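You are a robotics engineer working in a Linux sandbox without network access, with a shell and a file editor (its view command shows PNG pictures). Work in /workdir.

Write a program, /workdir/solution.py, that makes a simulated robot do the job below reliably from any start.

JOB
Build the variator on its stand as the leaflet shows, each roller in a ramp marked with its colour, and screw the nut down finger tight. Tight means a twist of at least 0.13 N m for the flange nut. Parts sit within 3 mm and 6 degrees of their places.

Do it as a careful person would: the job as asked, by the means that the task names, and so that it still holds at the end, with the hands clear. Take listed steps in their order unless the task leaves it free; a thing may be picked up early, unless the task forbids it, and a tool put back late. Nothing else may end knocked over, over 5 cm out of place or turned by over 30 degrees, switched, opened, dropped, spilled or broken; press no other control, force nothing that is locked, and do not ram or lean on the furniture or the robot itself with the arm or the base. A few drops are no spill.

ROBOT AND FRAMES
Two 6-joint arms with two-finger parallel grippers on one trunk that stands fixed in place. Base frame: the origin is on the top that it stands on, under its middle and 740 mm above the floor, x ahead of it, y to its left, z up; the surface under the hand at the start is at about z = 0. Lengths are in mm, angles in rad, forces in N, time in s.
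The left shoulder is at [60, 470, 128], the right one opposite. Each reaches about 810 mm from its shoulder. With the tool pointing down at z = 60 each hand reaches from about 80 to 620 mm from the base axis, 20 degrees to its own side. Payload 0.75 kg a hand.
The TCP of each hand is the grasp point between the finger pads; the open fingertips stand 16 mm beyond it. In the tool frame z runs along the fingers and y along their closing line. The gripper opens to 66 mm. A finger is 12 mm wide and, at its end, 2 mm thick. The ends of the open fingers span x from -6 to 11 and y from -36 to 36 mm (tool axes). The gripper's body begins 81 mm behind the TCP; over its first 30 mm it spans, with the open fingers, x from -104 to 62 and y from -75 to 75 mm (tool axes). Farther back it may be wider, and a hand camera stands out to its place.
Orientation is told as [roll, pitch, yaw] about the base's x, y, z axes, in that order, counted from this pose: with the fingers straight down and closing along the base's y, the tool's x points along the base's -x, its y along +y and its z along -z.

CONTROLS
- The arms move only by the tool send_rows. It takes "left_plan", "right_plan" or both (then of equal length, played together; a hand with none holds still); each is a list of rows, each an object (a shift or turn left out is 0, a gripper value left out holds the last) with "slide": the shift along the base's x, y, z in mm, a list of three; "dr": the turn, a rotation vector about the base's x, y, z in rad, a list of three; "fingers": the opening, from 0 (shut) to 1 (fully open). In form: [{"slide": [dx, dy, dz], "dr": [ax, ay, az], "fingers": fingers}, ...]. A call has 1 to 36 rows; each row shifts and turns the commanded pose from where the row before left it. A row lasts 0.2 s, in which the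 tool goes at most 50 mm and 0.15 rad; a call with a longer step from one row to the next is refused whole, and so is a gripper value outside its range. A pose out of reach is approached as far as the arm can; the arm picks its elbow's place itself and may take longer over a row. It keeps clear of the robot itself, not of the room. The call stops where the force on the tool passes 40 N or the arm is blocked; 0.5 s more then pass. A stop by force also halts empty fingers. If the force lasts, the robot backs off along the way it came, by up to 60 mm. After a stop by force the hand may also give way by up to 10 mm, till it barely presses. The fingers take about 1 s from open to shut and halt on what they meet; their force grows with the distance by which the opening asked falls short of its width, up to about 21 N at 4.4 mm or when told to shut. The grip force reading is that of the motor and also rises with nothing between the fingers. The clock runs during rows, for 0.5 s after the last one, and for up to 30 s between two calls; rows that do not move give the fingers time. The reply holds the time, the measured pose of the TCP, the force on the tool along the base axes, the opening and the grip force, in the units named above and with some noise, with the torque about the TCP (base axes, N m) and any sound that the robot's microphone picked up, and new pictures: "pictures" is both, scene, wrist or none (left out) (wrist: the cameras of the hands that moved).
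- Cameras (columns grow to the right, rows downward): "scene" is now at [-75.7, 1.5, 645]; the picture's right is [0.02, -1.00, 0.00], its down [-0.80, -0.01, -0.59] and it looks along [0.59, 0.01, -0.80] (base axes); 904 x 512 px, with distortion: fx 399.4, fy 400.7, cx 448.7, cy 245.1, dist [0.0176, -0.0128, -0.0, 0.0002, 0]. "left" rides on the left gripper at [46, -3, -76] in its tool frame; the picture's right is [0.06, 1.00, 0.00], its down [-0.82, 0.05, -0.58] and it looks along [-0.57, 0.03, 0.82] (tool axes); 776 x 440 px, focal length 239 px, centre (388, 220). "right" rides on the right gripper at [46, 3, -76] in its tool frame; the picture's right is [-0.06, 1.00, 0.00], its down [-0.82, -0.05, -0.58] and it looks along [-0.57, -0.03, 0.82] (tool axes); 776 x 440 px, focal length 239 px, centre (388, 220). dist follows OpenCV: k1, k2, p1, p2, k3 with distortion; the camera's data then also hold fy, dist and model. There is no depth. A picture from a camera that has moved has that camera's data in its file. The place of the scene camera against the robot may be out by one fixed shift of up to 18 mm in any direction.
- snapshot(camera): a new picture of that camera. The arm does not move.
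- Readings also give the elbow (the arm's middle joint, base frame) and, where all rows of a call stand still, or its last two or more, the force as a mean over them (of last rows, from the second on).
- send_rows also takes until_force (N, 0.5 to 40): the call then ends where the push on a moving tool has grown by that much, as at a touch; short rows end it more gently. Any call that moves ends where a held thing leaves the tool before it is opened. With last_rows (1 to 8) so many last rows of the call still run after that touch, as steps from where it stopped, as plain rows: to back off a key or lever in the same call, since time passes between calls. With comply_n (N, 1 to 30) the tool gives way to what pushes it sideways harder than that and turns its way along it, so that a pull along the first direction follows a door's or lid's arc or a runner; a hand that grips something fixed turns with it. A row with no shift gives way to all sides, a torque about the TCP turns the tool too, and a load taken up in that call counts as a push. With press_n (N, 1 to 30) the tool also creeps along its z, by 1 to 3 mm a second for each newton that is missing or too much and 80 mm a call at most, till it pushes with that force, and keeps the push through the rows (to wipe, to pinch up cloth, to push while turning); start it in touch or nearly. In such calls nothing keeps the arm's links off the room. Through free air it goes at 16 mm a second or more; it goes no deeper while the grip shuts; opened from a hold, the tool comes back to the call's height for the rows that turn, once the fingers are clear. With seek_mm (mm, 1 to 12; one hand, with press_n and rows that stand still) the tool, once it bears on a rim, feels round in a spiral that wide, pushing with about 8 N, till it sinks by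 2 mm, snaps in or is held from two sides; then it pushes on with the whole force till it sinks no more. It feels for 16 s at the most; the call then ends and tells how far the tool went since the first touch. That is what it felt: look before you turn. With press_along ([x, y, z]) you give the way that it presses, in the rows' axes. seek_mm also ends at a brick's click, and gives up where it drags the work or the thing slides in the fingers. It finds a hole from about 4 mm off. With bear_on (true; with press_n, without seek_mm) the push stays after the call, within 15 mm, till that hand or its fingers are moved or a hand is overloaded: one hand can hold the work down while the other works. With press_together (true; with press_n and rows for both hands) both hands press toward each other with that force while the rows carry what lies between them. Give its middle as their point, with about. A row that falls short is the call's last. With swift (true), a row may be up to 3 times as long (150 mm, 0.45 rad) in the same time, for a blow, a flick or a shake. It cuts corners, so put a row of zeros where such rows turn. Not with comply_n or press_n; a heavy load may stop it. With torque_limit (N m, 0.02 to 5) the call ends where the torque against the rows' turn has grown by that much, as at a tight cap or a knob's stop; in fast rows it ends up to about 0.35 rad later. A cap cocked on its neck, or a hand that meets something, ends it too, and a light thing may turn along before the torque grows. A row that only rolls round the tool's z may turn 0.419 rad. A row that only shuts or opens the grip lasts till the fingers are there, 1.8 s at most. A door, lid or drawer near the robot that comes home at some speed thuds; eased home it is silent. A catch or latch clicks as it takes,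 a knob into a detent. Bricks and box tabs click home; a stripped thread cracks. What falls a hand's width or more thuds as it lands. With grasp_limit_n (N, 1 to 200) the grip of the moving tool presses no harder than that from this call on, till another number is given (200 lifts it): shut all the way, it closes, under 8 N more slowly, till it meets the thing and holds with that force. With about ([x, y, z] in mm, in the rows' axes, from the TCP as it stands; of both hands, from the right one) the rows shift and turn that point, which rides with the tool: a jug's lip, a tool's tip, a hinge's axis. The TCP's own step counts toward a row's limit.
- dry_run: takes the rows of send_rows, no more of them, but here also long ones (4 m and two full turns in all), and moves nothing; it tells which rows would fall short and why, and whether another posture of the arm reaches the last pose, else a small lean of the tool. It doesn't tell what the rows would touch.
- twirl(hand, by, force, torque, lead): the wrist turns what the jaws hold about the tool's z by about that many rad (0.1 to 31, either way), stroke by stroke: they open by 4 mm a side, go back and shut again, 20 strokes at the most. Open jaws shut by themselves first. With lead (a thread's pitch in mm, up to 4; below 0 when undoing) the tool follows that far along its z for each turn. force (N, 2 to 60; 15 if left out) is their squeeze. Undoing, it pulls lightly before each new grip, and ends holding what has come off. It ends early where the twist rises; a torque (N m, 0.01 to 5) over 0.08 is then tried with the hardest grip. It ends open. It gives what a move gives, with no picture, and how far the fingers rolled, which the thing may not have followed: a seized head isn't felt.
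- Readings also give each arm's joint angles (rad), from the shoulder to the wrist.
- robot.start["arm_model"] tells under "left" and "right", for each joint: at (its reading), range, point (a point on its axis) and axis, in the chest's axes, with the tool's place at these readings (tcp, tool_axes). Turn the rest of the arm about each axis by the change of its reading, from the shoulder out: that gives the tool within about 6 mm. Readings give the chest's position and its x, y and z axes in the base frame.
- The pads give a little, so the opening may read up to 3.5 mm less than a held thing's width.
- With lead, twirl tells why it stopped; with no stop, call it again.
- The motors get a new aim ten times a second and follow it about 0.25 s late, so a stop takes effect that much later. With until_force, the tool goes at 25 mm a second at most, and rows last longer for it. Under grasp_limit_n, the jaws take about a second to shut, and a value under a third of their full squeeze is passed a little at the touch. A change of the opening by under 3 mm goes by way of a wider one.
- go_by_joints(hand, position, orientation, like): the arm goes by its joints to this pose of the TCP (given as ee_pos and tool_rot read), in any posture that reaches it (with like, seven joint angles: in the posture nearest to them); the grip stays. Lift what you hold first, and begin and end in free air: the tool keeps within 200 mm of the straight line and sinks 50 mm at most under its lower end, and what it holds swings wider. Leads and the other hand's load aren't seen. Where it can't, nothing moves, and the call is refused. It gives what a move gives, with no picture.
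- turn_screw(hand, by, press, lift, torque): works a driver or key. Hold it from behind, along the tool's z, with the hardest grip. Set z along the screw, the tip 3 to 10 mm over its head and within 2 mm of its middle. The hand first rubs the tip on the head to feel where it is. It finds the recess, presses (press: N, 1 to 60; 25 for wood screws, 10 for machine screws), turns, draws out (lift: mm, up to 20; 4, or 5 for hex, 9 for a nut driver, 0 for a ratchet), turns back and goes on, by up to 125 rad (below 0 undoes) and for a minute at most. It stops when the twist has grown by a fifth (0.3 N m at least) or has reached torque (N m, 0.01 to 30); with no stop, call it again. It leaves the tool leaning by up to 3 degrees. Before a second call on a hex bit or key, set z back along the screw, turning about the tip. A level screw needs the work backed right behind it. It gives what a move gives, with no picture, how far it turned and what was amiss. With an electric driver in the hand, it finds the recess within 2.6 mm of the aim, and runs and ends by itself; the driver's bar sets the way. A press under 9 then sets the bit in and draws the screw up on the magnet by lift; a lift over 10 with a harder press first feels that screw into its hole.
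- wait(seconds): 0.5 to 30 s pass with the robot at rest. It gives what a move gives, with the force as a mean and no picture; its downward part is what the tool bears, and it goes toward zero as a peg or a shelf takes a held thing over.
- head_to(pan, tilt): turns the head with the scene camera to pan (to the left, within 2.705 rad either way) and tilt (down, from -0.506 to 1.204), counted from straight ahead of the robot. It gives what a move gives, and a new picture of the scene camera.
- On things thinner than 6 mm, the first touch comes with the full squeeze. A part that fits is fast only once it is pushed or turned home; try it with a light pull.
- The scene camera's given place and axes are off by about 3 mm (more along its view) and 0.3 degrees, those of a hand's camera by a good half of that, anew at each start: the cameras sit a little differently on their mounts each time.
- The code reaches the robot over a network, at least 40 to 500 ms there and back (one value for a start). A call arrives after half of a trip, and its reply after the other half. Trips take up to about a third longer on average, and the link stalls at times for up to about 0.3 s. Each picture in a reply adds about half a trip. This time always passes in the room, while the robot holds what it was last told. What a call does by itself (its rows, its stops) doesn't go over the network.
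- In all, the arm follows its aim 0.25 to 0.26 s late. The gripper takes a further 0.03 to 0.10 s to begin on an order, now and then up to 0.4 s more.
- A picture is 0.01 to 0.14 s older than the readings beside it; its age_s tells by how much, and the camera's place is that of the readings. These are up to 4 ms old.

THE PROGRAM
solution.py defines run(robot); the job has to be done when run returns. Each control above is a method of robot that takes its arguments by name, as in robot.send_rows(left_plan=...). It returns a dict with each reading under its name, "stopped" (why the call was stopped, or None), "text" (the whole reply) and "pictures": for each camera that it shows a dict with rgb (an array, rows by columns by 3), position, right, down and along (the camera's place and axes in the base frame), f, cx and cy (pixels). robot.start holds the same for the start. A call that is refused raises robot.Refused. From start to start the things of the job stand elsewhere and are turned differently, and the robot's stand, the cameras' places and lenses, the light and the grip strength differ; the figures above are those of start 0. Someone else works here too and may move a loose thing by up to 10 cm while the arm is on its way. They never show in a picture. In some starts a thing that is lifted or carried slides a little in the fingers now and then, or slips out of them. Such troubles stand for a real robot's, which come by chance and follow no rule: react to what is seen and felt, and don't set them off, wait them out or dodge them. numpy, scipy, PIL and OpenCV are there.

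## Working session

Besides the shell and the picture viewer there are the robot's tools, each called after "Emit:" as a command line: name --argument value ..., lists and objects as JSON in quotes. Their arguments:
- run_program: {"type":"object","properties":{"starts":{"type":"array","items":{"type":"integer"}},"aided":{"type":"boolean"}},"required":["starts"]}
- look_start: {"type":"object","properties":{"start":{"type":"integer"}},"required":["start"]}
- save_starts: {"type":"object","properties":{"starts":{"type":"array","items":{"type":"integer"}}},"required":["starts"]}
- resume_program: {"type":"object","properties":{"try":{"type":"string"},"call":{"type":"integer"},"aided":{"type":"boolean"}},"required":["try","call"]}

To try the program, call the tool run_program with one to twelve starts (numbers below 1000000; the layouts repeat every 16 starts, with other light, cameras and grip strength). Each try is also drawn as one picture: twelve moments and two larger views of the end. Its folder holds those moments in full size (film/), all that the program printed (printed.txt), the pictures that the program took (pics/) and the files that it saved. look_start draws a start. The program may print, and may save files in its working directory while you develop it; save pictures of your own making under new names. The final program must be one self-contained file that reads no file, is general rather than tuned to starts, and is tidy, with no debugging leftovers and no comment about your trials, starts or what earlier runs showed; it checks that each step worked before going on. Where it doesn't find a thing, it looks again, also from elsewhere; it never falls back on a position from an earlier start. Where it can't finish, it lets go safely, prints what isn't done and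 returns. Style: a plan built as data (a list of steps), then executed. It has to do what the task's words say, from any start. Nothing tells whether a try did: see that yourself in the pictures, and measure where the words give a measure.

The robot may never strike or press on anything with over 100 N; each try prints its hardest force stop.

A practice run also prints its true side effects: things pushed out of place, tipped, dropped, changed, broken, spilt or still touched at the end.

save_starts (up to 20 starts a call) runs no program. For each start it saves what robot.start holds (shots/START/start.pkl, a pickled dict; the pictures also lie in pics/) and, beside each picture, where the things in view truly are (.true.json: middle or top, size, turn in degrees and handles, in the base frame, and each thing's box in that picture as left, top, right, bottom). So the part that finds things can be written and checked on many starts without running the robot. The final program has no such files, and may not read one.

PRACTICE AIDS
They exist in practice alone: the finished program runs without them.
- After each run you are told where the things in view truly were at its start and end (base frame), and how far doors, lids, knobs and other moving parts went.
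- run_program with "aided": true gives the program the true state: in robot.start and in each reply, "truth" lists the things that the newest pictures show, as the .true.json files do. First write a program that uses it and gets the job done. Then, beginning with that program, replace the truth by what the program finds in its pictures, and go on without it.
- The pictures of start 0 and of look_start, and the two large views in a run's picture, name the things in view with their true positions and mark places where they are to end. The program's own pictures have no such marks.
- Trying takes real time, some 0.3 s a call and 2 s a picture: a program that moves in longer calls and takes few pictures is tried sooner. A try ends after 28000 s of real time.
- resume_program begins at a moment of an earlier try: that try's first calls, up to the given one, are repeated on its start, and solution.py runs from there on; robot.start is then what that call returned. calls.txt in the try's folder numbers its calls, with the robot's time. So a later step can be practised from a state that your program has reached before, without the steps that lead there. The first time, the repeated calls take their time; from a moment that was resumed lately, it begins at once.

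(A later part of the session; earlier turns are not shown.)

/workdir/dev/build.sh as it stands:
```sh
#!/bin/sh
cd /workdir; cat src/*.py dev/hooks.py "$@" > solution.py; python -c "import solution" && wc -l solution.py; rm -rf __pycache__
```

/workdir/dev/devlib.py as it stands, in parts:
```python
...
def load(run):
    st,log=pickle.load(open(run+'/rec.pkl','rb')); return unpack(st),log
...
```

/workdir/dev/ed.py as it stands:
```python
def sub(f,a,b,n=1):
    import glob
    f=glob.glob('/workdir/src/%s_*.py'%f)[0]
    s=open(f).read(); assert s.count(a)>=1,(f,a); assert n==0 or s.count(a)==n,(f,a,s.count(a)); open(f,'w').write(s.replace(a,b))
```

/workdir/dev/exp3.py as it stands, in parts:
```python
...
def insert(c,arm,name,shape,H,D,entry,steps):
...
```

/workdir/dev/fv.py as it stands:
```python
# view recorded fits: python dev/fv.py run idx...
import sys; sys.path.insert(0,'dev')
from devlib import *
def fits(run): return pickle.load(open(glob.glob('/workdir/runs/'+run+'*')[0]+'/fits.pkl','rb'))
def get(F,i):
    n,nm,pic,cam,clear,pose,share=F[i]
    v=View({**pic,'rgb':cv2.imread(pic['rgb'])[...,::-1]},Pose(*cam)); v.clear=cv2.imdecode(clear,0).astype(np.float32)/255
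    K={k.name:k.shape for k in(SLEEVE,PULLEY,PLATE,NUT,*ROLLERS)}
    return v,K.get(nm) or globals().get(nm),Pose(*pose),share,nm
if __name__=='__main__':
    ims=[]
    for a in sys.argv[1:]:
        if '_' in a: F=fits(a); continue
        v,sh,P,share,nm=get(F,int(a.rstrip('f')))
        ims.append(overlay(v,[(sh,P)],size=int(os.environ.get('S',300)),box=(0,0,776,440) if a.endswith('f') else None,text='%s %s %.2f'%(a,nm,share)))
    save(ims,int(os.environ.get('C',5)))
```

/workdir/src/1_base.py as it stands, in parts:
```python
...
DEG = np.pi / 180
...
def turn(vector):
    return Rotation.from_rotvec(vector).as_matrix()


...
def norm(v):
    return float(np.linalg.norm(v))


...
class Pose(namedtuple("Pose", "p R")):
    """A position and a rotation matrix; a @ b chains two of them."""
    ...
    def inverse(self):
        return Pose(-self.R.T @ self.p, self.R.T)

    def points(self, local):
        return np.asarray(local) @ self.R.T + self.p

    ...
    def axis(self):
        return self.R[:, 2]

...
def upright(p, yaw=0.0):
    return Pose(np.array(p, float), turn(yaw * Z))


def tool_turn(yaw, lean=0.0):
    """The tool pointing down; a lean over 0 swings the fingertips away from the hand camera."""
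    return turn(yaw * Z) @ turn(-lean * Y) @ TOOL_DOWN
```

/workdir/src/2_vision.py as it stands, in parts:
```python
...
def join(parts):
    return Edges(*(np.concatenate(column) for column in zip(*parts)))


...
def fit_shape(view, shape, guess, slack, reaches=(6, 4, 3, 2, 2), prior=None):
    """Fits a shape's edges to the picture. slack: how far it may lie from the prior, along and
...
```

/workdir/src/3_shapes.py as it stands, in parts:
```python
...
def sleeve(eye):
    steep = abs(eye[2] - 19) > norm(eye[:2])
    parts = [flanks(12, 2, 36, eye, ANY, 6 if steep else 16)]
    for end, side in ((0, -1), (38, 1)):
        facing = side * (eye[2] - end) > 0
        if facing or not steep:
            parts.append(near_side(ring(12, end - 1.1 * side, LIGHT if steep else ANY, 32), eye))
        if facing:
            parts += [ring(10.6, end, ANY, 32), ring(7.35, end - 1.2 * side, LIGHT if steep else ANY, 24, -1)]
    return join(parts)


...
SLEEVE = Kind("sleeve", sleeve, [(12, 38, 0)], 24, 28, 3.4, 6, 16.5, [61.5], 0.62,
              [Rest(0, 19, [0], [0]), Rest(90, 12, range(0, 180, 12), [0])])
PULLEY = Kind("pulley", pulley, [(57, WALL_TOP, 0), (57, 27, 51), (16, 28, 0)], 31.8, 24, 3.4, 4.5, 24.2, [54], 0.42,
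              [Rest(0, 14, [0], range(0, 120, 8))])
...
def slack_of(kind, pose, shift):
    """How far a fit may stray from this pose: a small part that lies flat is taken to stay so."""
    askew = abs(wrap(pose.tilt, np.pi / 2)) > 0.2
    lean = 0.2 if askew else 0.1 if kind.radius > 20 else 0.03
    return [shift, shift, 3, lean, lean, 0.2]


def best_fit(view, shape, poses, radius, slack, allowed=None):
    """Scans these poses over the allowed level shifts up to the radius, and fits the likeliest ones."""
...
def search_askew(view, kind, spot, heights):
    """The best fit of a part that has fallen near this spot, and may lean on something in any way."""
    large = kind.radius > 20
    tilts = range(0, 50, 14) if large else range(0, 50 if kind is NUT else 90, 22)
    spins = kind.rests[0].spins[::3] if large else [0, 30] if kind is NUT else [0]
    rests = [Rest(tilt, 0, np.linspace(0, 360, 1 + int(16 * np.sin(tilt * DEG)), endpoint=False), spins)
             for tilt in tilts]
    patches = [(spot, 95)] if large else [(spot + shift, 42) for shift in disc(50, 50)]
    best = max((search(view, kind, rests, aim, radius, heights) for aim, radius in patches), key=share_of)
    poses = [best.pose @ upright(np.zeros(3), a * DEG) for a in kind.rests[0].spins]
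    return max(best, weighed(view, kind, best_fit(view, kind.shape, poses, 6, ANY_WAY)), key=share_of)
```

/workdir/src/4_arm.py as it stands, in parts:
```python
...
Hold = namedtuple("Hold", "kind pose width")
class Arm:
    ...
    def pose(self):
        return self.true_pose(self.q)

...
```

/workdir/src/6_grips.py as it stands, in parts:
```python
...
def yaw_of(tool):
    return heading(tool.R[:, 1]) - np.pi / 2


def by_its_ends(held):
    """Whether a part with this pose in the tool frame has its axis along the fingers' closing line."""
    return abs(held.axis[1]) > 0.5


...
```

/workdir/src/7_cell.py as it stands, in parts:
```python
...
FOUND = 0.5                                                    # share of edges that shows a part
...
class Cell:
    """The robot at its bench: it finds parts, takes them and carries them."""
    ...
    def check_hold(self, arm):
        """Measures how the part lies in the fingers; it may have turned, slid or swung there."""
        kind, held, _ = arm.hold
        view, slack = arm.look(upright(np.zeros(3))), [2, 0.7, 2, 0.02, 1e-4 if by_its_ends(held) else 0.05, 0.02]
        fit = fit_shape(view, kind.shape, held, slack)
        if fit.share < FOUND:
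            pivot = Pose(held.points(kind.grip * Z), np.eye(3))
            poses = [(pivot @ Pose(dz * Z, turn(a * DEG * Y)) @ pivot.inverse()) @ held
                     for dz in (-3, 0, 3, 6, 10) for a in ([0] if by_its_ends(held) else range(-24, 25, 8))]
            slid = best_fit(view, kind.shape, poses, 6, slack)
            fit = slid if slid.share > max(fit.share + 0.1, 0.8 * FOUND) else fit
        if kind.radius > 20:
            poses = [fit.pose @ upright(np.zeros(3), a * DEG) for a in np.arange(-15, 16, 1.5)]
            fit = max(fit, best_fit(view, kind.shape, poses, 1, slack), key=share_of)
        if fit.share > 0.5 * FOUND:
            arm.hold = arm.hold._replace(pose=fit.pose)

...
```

View /workdir/v/a.png

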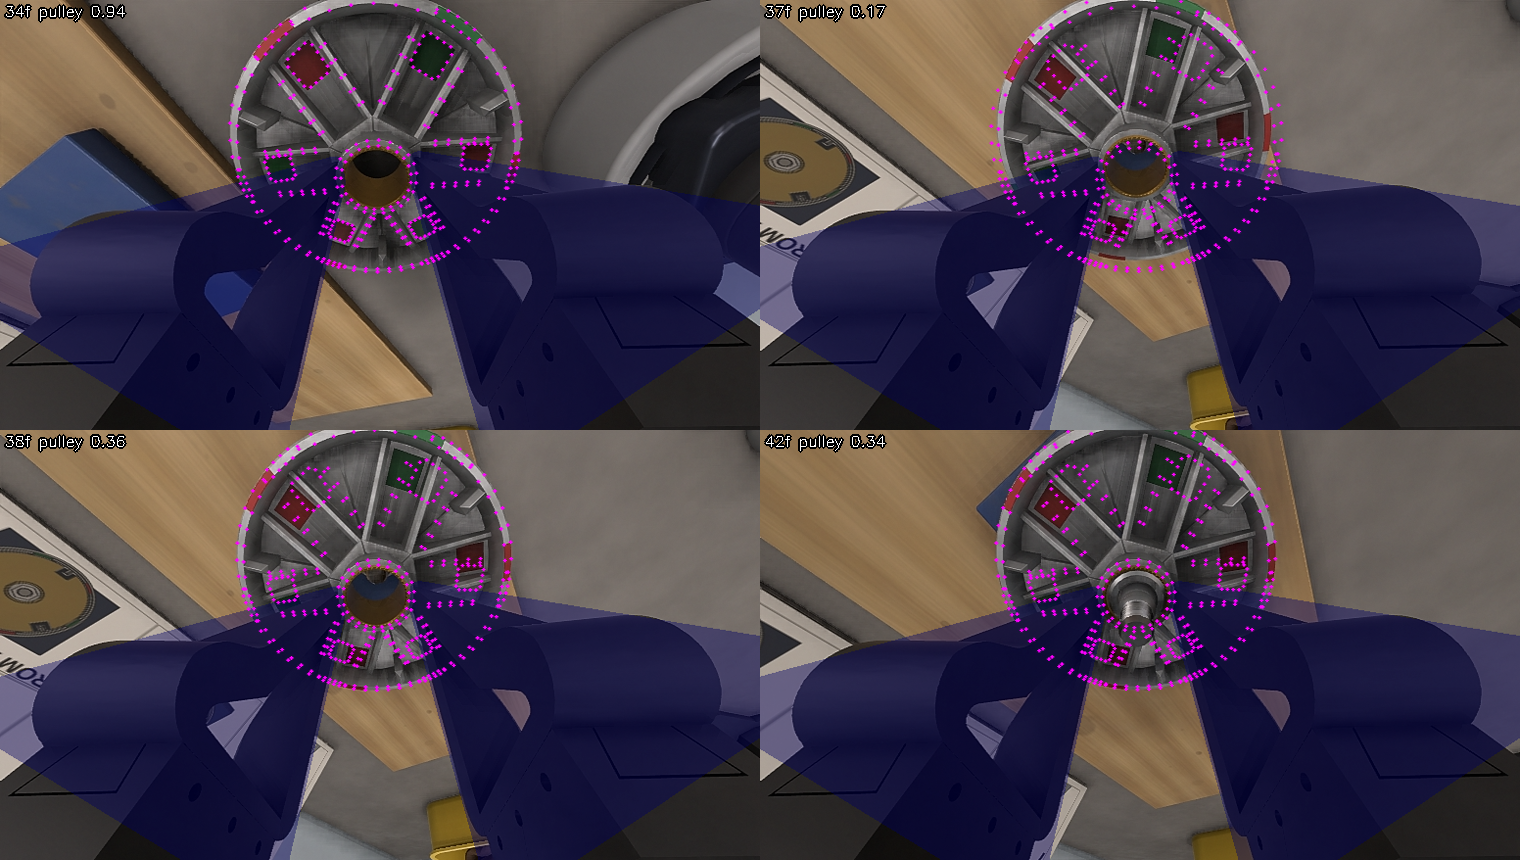

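```bash
cd /workdir; C=2 S=760 python dev/fv.py 026_start115 12f 22f 24f 25f; awk '$1>=265' runs/026_start115/out.txt | cut -c1-150 | grep -v "settle\|calibrate\|set_fingers" | tail -42
```

```text
 385  94      FAILED no way was found to take the sleeve from [360. 189.  21.]
 385  94    FAILED no way was found to take the sleeve from [360. 189.  21.]
slide the sleeve onto the shaft: no way was found to take the sleeve from [360. 189.  21.]
 385  94  is_mounted sleeve
 393  96    #79 sleeve fit[300.4 -56.8  25.2]<t0 y0> sh0.20 n82 d [-0.7 -2.2 -1.3]
 393  96  is_mounted -> False 
 393  96  mount sleeve
 393  96    inspect sleeve [ 304.5 -163.2   29. ]
 395  97      #80 sleeve fit[ 260.2 -181.2   20.7]<t89 y-0> sh0.37 n62 d [-44.3 -18.   -8.3]
 395  97    survey 0
 400  99    survey ->  sleve:474,-156;302,-162;293,-216;253,15; puley:369,223;434,-53; ramte:437,-53;252,-209; flaut:311,-166;486,-160;301,-221;261,16
 400  99    inspect sleeve [ 474.7 -156.7   19. ]
 406 100      #81 sleeve fit[ 472.3 -166.1   11.9]<t90 y10> sh0.35 n118 d [-2.4 -9.4 -7.1]
 406 100    inspect sleeve [ 302.9 -162.5   29. ]
 409 101      #82 sleeve fit[ 260.2 -182.1   20.5]<t89 y0> sh0.37 n62 d [-42.7 -19.7  -8.5]
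 409 101    survey 1
 414 103    survey ->  sleve:291,-214;474,-154;255,16;236,-214; puley:371,225;436,-51; ramte:439,-53;252,-297; flaut:486,-158;299,-219;262,16;243,-219
 414 103    inspect sleeve [ 291.1 -214.1   29. ]
 420 104      #83 sleeve fit[ 250.7 -246.6   22.5]<t89 y90> sh0.55 n118 d [-40.4 -32.5  -6.5]
 422 105      #84 sleeve fit[ 215.1 -232.4   21.8]<t90 y-0> sh0.39 n64 d [-35.7  -4.8  -1. ]
 422 105    inspect sleeve [ 474.6 -154.4   19. ]
 425 106      #85 sleeve fit[ 508.3 -158.    12. ]<t89 y165> sh0.37 n118 d [33.7 -3.6 -7. ]
 425 106    inspect sleeve [255.4  16.4  29. ]
 429 107      #86 sleeve fit[249.6  -5.1  35.4]<t87 y-0> sh0.68 n118 d [ -5.8 -21.5   6.4]
 431 108      #87 sleeve fit[250.2  -6.5  35.3]<t88 y-0> sh0.71 n118 d [-18.4  -1.4  -1.2]
 431 108      #88 flange nut fit[257.9  -2.1  23.4]<t0 y37> sh0.19 n72 d [-11.3   4.5 -12.4]
 431 108    inspect -> (right [250.2  -6.5  35.3]<t88 y-0>) 
 431 108    transfer -> ([288.2  -6.6  36.4]<t88 y180> [251.1  -6.5  44.7]<t30 y-180> [144.6 -68.2   0. ]<t0 y48>) 
 431 108    pick right sleeve [288.2  -6.6  36.4]<t88 y180> [251.1  -6.5  44.7]<t30 y-180>
 439 110      #89 sleeve fit[288.6  -4.7  37.3]<t86 y179> sh0.74 n118 d [0.3 1.9 0.9]
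 441 112      #90 sleeve fit[289.7  -4.7  36.8]<t86 y-178> sh0.42 n60 d [ 1.2  0.  -0.5]
 441 112      FAILED the sleeve is no longer where it was seen
 441 112    FAILED the sleeve is no longer where it was seen
slide the sleeve onto the shaft: the sleeve is no longer where it was seen
 441 112  is_mounted sleeve
 447 113    #91 sleeve fit[300.1 -56.4  24.6]<t0 y0> sh0.21 n82 d [-1.  -1.8 -1.9]
 447 113  is_mounted -> False 
 447 113  clear_hands
 450 114  hands_are_clear
 450 114  hands_are_clear -> True 
Not done: slide the sleeve onto the shaft; slide the pulley onto the sleeve; lay red roller 1 in a ramp of its colour; lay red roller 2 in a ramp of i
cpu 189 mem 205
```

View /workdir/v/a.png

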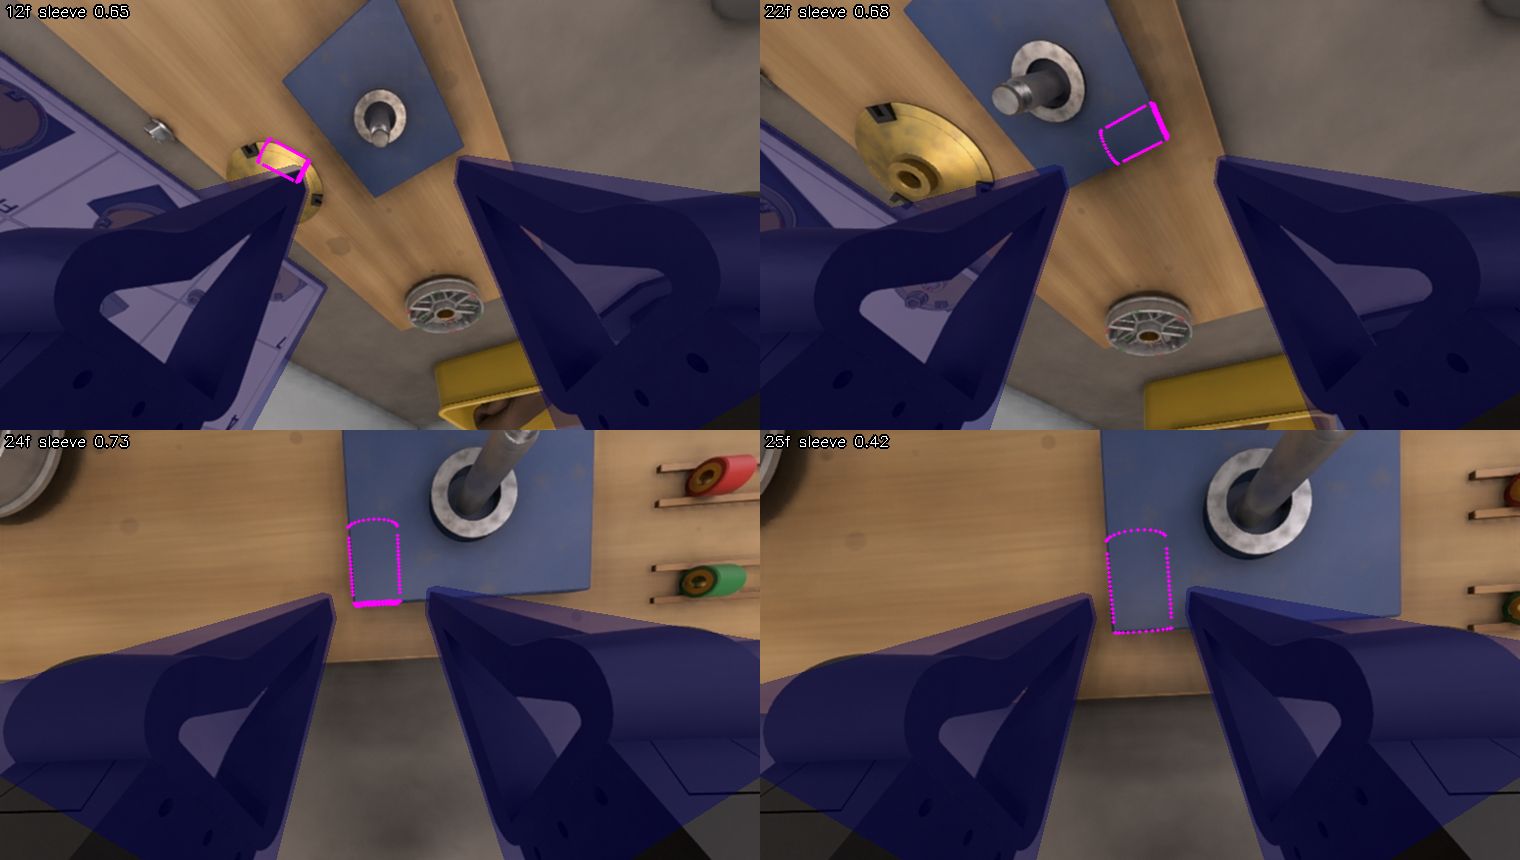

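```bash
cd /workdir; awk '$1>=490 && $1<=620' runs/026_start117/out.txt | cut -c1-150 | grep -v "settle\|calibrate\|set_fingers" | head -32;  awk '$1>=215 && $1<=236' runs/026_start117/out.txt | cut -c1-150
```

```text
 493 268    FAILED the green roller slipped out of the right hand
 493 268  is_laid green roller 5
 495 269    #112 pulley fit[289.1 -59.2  33.9]<t0 y32> sh0.87 n335 d [0.  0.8 0.6]
 495 269    #113 green roller fit[308.  -80.   50.2]<t90 y62> sh0.23 n44 d [-2.3 -1.9 -0. ]
 499 270    #114 pulley fit[289.3 -60.   33.6]<t0 y32> sh0.76 n384 d [ 0.1 -0.8 -0.3]
 499 270  is_laid -> False 
 499 270  lay_roller green roller 5
 499 270    inspect_askew green roller [316.8 -76.3  30. ]
 501 271      #115 green roller fit[321.7 -69.9  46.8]<t41 y-96> sh0.93 n55 d [  4.9   6.4 -11.8]
 524 272      #116 green roller fit[322.3 -70.5  48.5]<t42 y-97> sh0.93 n55 d [ 0.5 -0.5  1.7]
 524 272    inspect_askew -> (right [322.3 -70.5  48.5]<t42 y-97>) 
 524 272      FAILED no way was found to take the green roller from [320. -74.  53.]
 524 272    FAILED no way was found to take the green roller from [320. -74.  53.]
 524 272  is_laid green roller 5
 527 273    #117 pulley fit[289.1 -59.7  34.2]<t0 y32> sh0.84 n372 d [-0.2  0.3  0.6]
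 527 273  is_laid -> False 
 527 273  lay_roller green roller 5
 527 273    survey 0
 532 275    survey ->  ramte:414,-247;379,-91; flaut:161,-122;242,-116;235,-190;303,11; greer: puley: reder:
 532 275    survey 1
 534 276    survey ->  ramte:416,-248;381,-87; flaut:161,-123;245,-117;237,-190;249,5; greer: puley: reder:
 534 276    survey 2
 537 277    survey ->  ramte:411,-247;377,-91; flaut:159,-122;241,-119;233,-190;238,0; greer: puley: reder:
 537 277    inspect_askew green roller [289.7 -59.3  10. ]
 541 278      #118 green roller fit[322.5 -70.5  45.8]<t40 y-119> sh0.95 n56 d [ 32.8 -11.2 -12.8]
 569 279      #119 green roller fit[322.3 -70.7  48.3]<t42 y-118> sh0.82 n55 d [-0.2 -0.1  2.5]
 569 279    inspect_askew -> (right [322.3 -70.7  48.3]<t42 y-118>) 
 569 279      FAILED no way was found to take the green roller from [320. -75.  53.]
 569 279    FAILED no way was found to take the green roller from [320. -75.  53.]
 569 279  is_laid green roller 5
 572 280    #120 pulley fit[289.5 -59.6  33.8]<t0 y32> sh0.85 n368 d [ 0.4  0.2 -0.4]
 572 280  is_laid -> False 
 216 102      set_fingers ->  49 w 49.1
 218 103    inspect pulley [132.6   0.   14. ]
 227 105      #45 pulley fit[132.1  -3.4  -2.3]<t0 y69> sh0.94 n402 d [ -0.5  -3.4 -16.3]
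 227 105    inspect -> (right [132.1  -3.4  -2.3]<t0 y69>) 
 227 105    pick right pulley [132.1  -3.4  -2.3]<t0 y69> [133.4   0.   33.7]<t0 y69>
 232 107      #46 pulley fit[130.8  -3.6  -2.6]<t2 y66> sh0.04 n318 d [-1.3 -0.2 -0.2]
 232 107      FAILED the pulley is no longer where it was seen
 232 107    FAILED the pulley is no longer where it was seen
 232 107  is_mounted pulley
 234 108    #47 pulley fit[289.1 -61.7  33.8]<t0 y110> sh0.07 n395 d [-1.1 -2.  -0.4]
 234 108  is_mounted -> False 
 234 108  mount pulley
 234 108    inspect pulley [132.1  -3.3  11.7]
```

```bash
cd /workdir; cat > /tmp/e.py <<'EOF'
import sys; sys.path.insert(0,'dev')
from ed import sub
sub(7,'''        fit = fit_shape(view, kind.shape, held, slack)
        if fit.share < FOUND:
            pivot = Pose(held.points(kind.grip * Z), np.eye(3))
            poses = [(pivot @ Pose(dz * Z, turn(a * DEG * Y)) @ pivot.inverse()) @ held
                     for dz in (-3, 0, 3, 6, 10) for a in ([0] if by_its_ends(held) else range(-24, 25, 8))]
            slid = best_fit(view, kind.shape, poses, 6, slack)
            fit = slid if slid.share > max(fit.share + 0.1, 0.8 * FOUND) else fit
        if kind.radius > 20:
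            poses = [fit.pose @ upright(np.zeros(3), a * DEG) for a in np.arange(-15, 16, 1.5)]
''','''        fit = fit_shape(view, kind.shape, held, slack)
        if fit.share < FOUND:
            pivot = Pose(held.points(kind.grip * Z), np.eye(3))
            swings = [0] if by_its_ends(held) else range(-24, 25, 8)
            spins = range(-25, 26, 5) if kind.radius > 20 else [0]
            poses = [pivot @ Pose(dz * Z, turn(a * DEG * Y)) @ pivot.inverse() @ spun(held, b * DEG)
                     for dz, a, b in product((-3, 0, 3, 6, 10), swings, spins)]
            slid = best_fit(view, kind.shape, poses, 6, slack)
            fit = slid if slid.share > max(fit.share + 0.1, 0.8 * FOUND) else fit
        if kind.radius > 20:
            poses = [spun(fit.pose, a * DEG) for a in np.arange(-15, 16, 1.5)]
''')
sub(1,'''def tool_turn(''','''def spun(pose, angle):
    """The pose, turned about its own axis."""
    return Pose(pose.p, pose.R @ turn(angle * Z))


def tool_turn(''')
sub(3,"best.pose @ upright(np.zeros(3), a * DEG)","spun(best.pose, a * DEG)")
sub(8,"pose @ upright(np.zeros(3), a * DEG)","spun(pose, a * DEG)")
sub(3,"facing = side * (eye[2] - end) > 0\n","facing = side * (eye[2] - end) > 0.2 * norm(eye[:2])\n")
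EOF
python /tmp/e.py; grep -n "np.zeros(3))" src/*.py | cut -c1-150; cat dev/devlib.py | head -20
cat > /tmp/t.py <<'EOF'
import sys; sys.path.insert(0,'dev')
from fv import *
import time
for run in sorted(glob.glob('/workdir/runs/02[3-6]_*')):
    try: F=pickle.load(open(run+'/fits.pkl','rb'))
    except Exception: continue
    out=[]
    for i,f in enumerate(F):
        if f[1]=='sleeve' and f[6]>0.55 and Pose(*f[5]).tilt>1.0 and Pose(*f[5]).tilt<2.1 and norm(f[5][0])>80:
            v,sh,P,share,nm=get(F,i)
            r=fit_shape(v,sh,P,slack_of(SLEEVE,P,8),(3,2,2))
            out.append('%d:%.2f>%.2f/%d'%(i,share,r.share,r.count))
    if out: print(run[-12:],' '.join(out))
EOF
python /tmp/t.py
```

```text
src/7_cell.py:73:            fit = fit_shape(View(arm.picture, arm.mount), fingertips(arm.width), upright(np.zeros(3)),
src/7_cell.py:202:        view, slack = arm.look(upright(np.zeros(3))), [2, 0.7, 2, 0.02, 1e-4 if by_its_ends(held) else 0.05, 0.02]
import sys,glob,pickle,os,json
ns={}
SRC=sorted(glob.glob('/workdir/src/*.py'))
for f in SRC: exec(compile(open(f).read(),f,'exec'),globals())
np.set_printoptions(precision=2,suppress=True,linewidth=200)
def overlay(view,items,k=3,box=None,size=None,text=None,mask=True):
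    im=np.clip(view.rgb,0,255)
    if mask: im=im*(0.6+0.4*view.clear[...,None])+(1-view.clear[...,None])*[0,0,40]
    im=np.clip(im,0,255).astype(np.uint8)
    px=[outline(view,s,p)[1] for s,p in items]
    if box is None:
        a=np.vstack(px); a=a[(a[:,0]>0)&(a[:,0]<im.shape[1])&(a[:,1]>0)&(a[:,1]<im.shape[0])]
        if len(a)==0: a=np.array([[0,0],[im.shape[1],im.shape[0]]])
        c=(a.min(0)+a.max(0))/2; h=max((a.max(0)-a.min(0)).max()/2+12,30); box=(int(c[0]-h),int(c[1]-h),int(c[0]+h),int(c[1]+h))
    x0,y0,x1,y1=box
    if size: k=size/(x1-x0)
    M=np.array([[k,0,(0.5-x0)*k-.5],[0,k,(0.5-y0)*k-.5]])
    im=cv2.warpAffine(im,M,(int((x1-x0)*k),int((y1-y0)*k)),flags=cv2.INTER_CUBIC)
    for n,p in enumerate(px):
        for u in p@M[:,:2].T+M[:,2]:
/023_start39 6:0.67>0.76/62 10:0.63>0.63/60
024_start112 6:0.76>0.79/62 8:0.74>0.87/62 9:0.74>0.95/60 12:0.68>0.92/62 14:0.62>0.81/62 15:0.68>0.73/60 16:0.69>0.74/62
/024_start39 6:0.67>0.79/62 9:0.58>0.57/60 10:0.63>0.63/60 11:0.65>0.67/60
025_start113 20:0.67>0.87/62 22:0.60>0.76/62 23:0.77>0.77/60
025_start115 15:0.64>0.42/62 16:0.59>0.56/62 18:0.63>0.42/62 19:0.55>0.52/62 23:0.63>0.40/62 43:0.56>0.69/62 44:0.55>0.50/62 50:0.59>0.74/38 54:0.66>0.48/62 74:0.65>0.66/56 94:0.67>0.68/53 103:0.76>0.55/62 104:0.75>0.52/62 106:0.61>0.52/62 108:0.60>0.60/62 112:0.61>0.42/64 113:0.60>0.56/62 120:0.62>0.44/64 121:0.57>0.58/62 125:0.57>0.45/64 126:0.69>0.47/62 128:0.71>0.45/62 131:0.60>0.39/64 132:0.60>0.63/62 133:0.59>0.38/64 134:0.58>0.59/64 136:0.62>0.57/120 140:0.61>0.39/64 141:0.56>0.56/62 153:0.67>0.43/51 162:0.57>0.76/37 185:0.64>0.62/50 187:0.76>0.55/62
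025_start119 6:0.84>0.95/62 8:0.58>0.79/62 9:0.80>0.82/60 13:0.72>0.92/62 15:0.81>0.94/62 16:0.90>0.90/60
026_start113 18:0.85>0.85/62 19:0.68>0.88/64 21:0.68>0.77/62 22:0.63>0.62/60
026_start115 12:0.65>0.57/42 21:0.70>0.50/62 22:0.68>0.45/62 24:0.73>0.48/62 35:0.68>0.50/62 36:0.67>0.40/62 38:0.74>0.50/62 43:0.57>0.52/62 44:0.62>0.27/62 46:0.56>0.61/62 49:0.70>0.47/62 50:0.60>0.29/62 57:0.63>0.63/38 59:0.77>0.73/64 61:0.62>0.60/47 68:0.62>0.65/23 76:0.67>0.69/64 77:0.65>0.70/64 83:0.55>0.60/62 86:0.68>0.44/62 87:0.71>0.45/62 89:0.74>0.52/62
026_start119 6:0.84>0.92/62 8:0.55>0.73/62 9:0.82>0.84/62
```

```bash
cd /workdir; cat > /tmp/t.py <<'EOF'
import sys; sys.path.insert(0,'dev')
from fv import *
import time
F=fits('026_start120')
held=get(F,35)[2]
class A:
    def look(s,t): return s.v
for i in (37,41,44):
    a=A(); a.v=get(F,i)[0]; a.hold=Hold(PULLEY,held,31.5); t=time.time()
    Cell.check_hold(None,a); P=a.hold.pose
    print(P.p,yaw_of(P)/DEG,fit_shape(a.v,pulley,P,[1,1,1,.01,.01,.01],(2,2)).share,time.time()-t)
EOF
python /tmp/t.py; sh dev/build.sh
```

```text
[ 5.09 -0.79 42.84] 18.2182542465943 0.90625 4.152730464935303
[ 6.16  0.09 41.55] 17.897575905521904 0.8829787234042553 4.163764238357544
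[ 6.27  0.05 41.31] 17.89772409390467 0.9217081850533808 4.406826734542847
1956 solution.py
```

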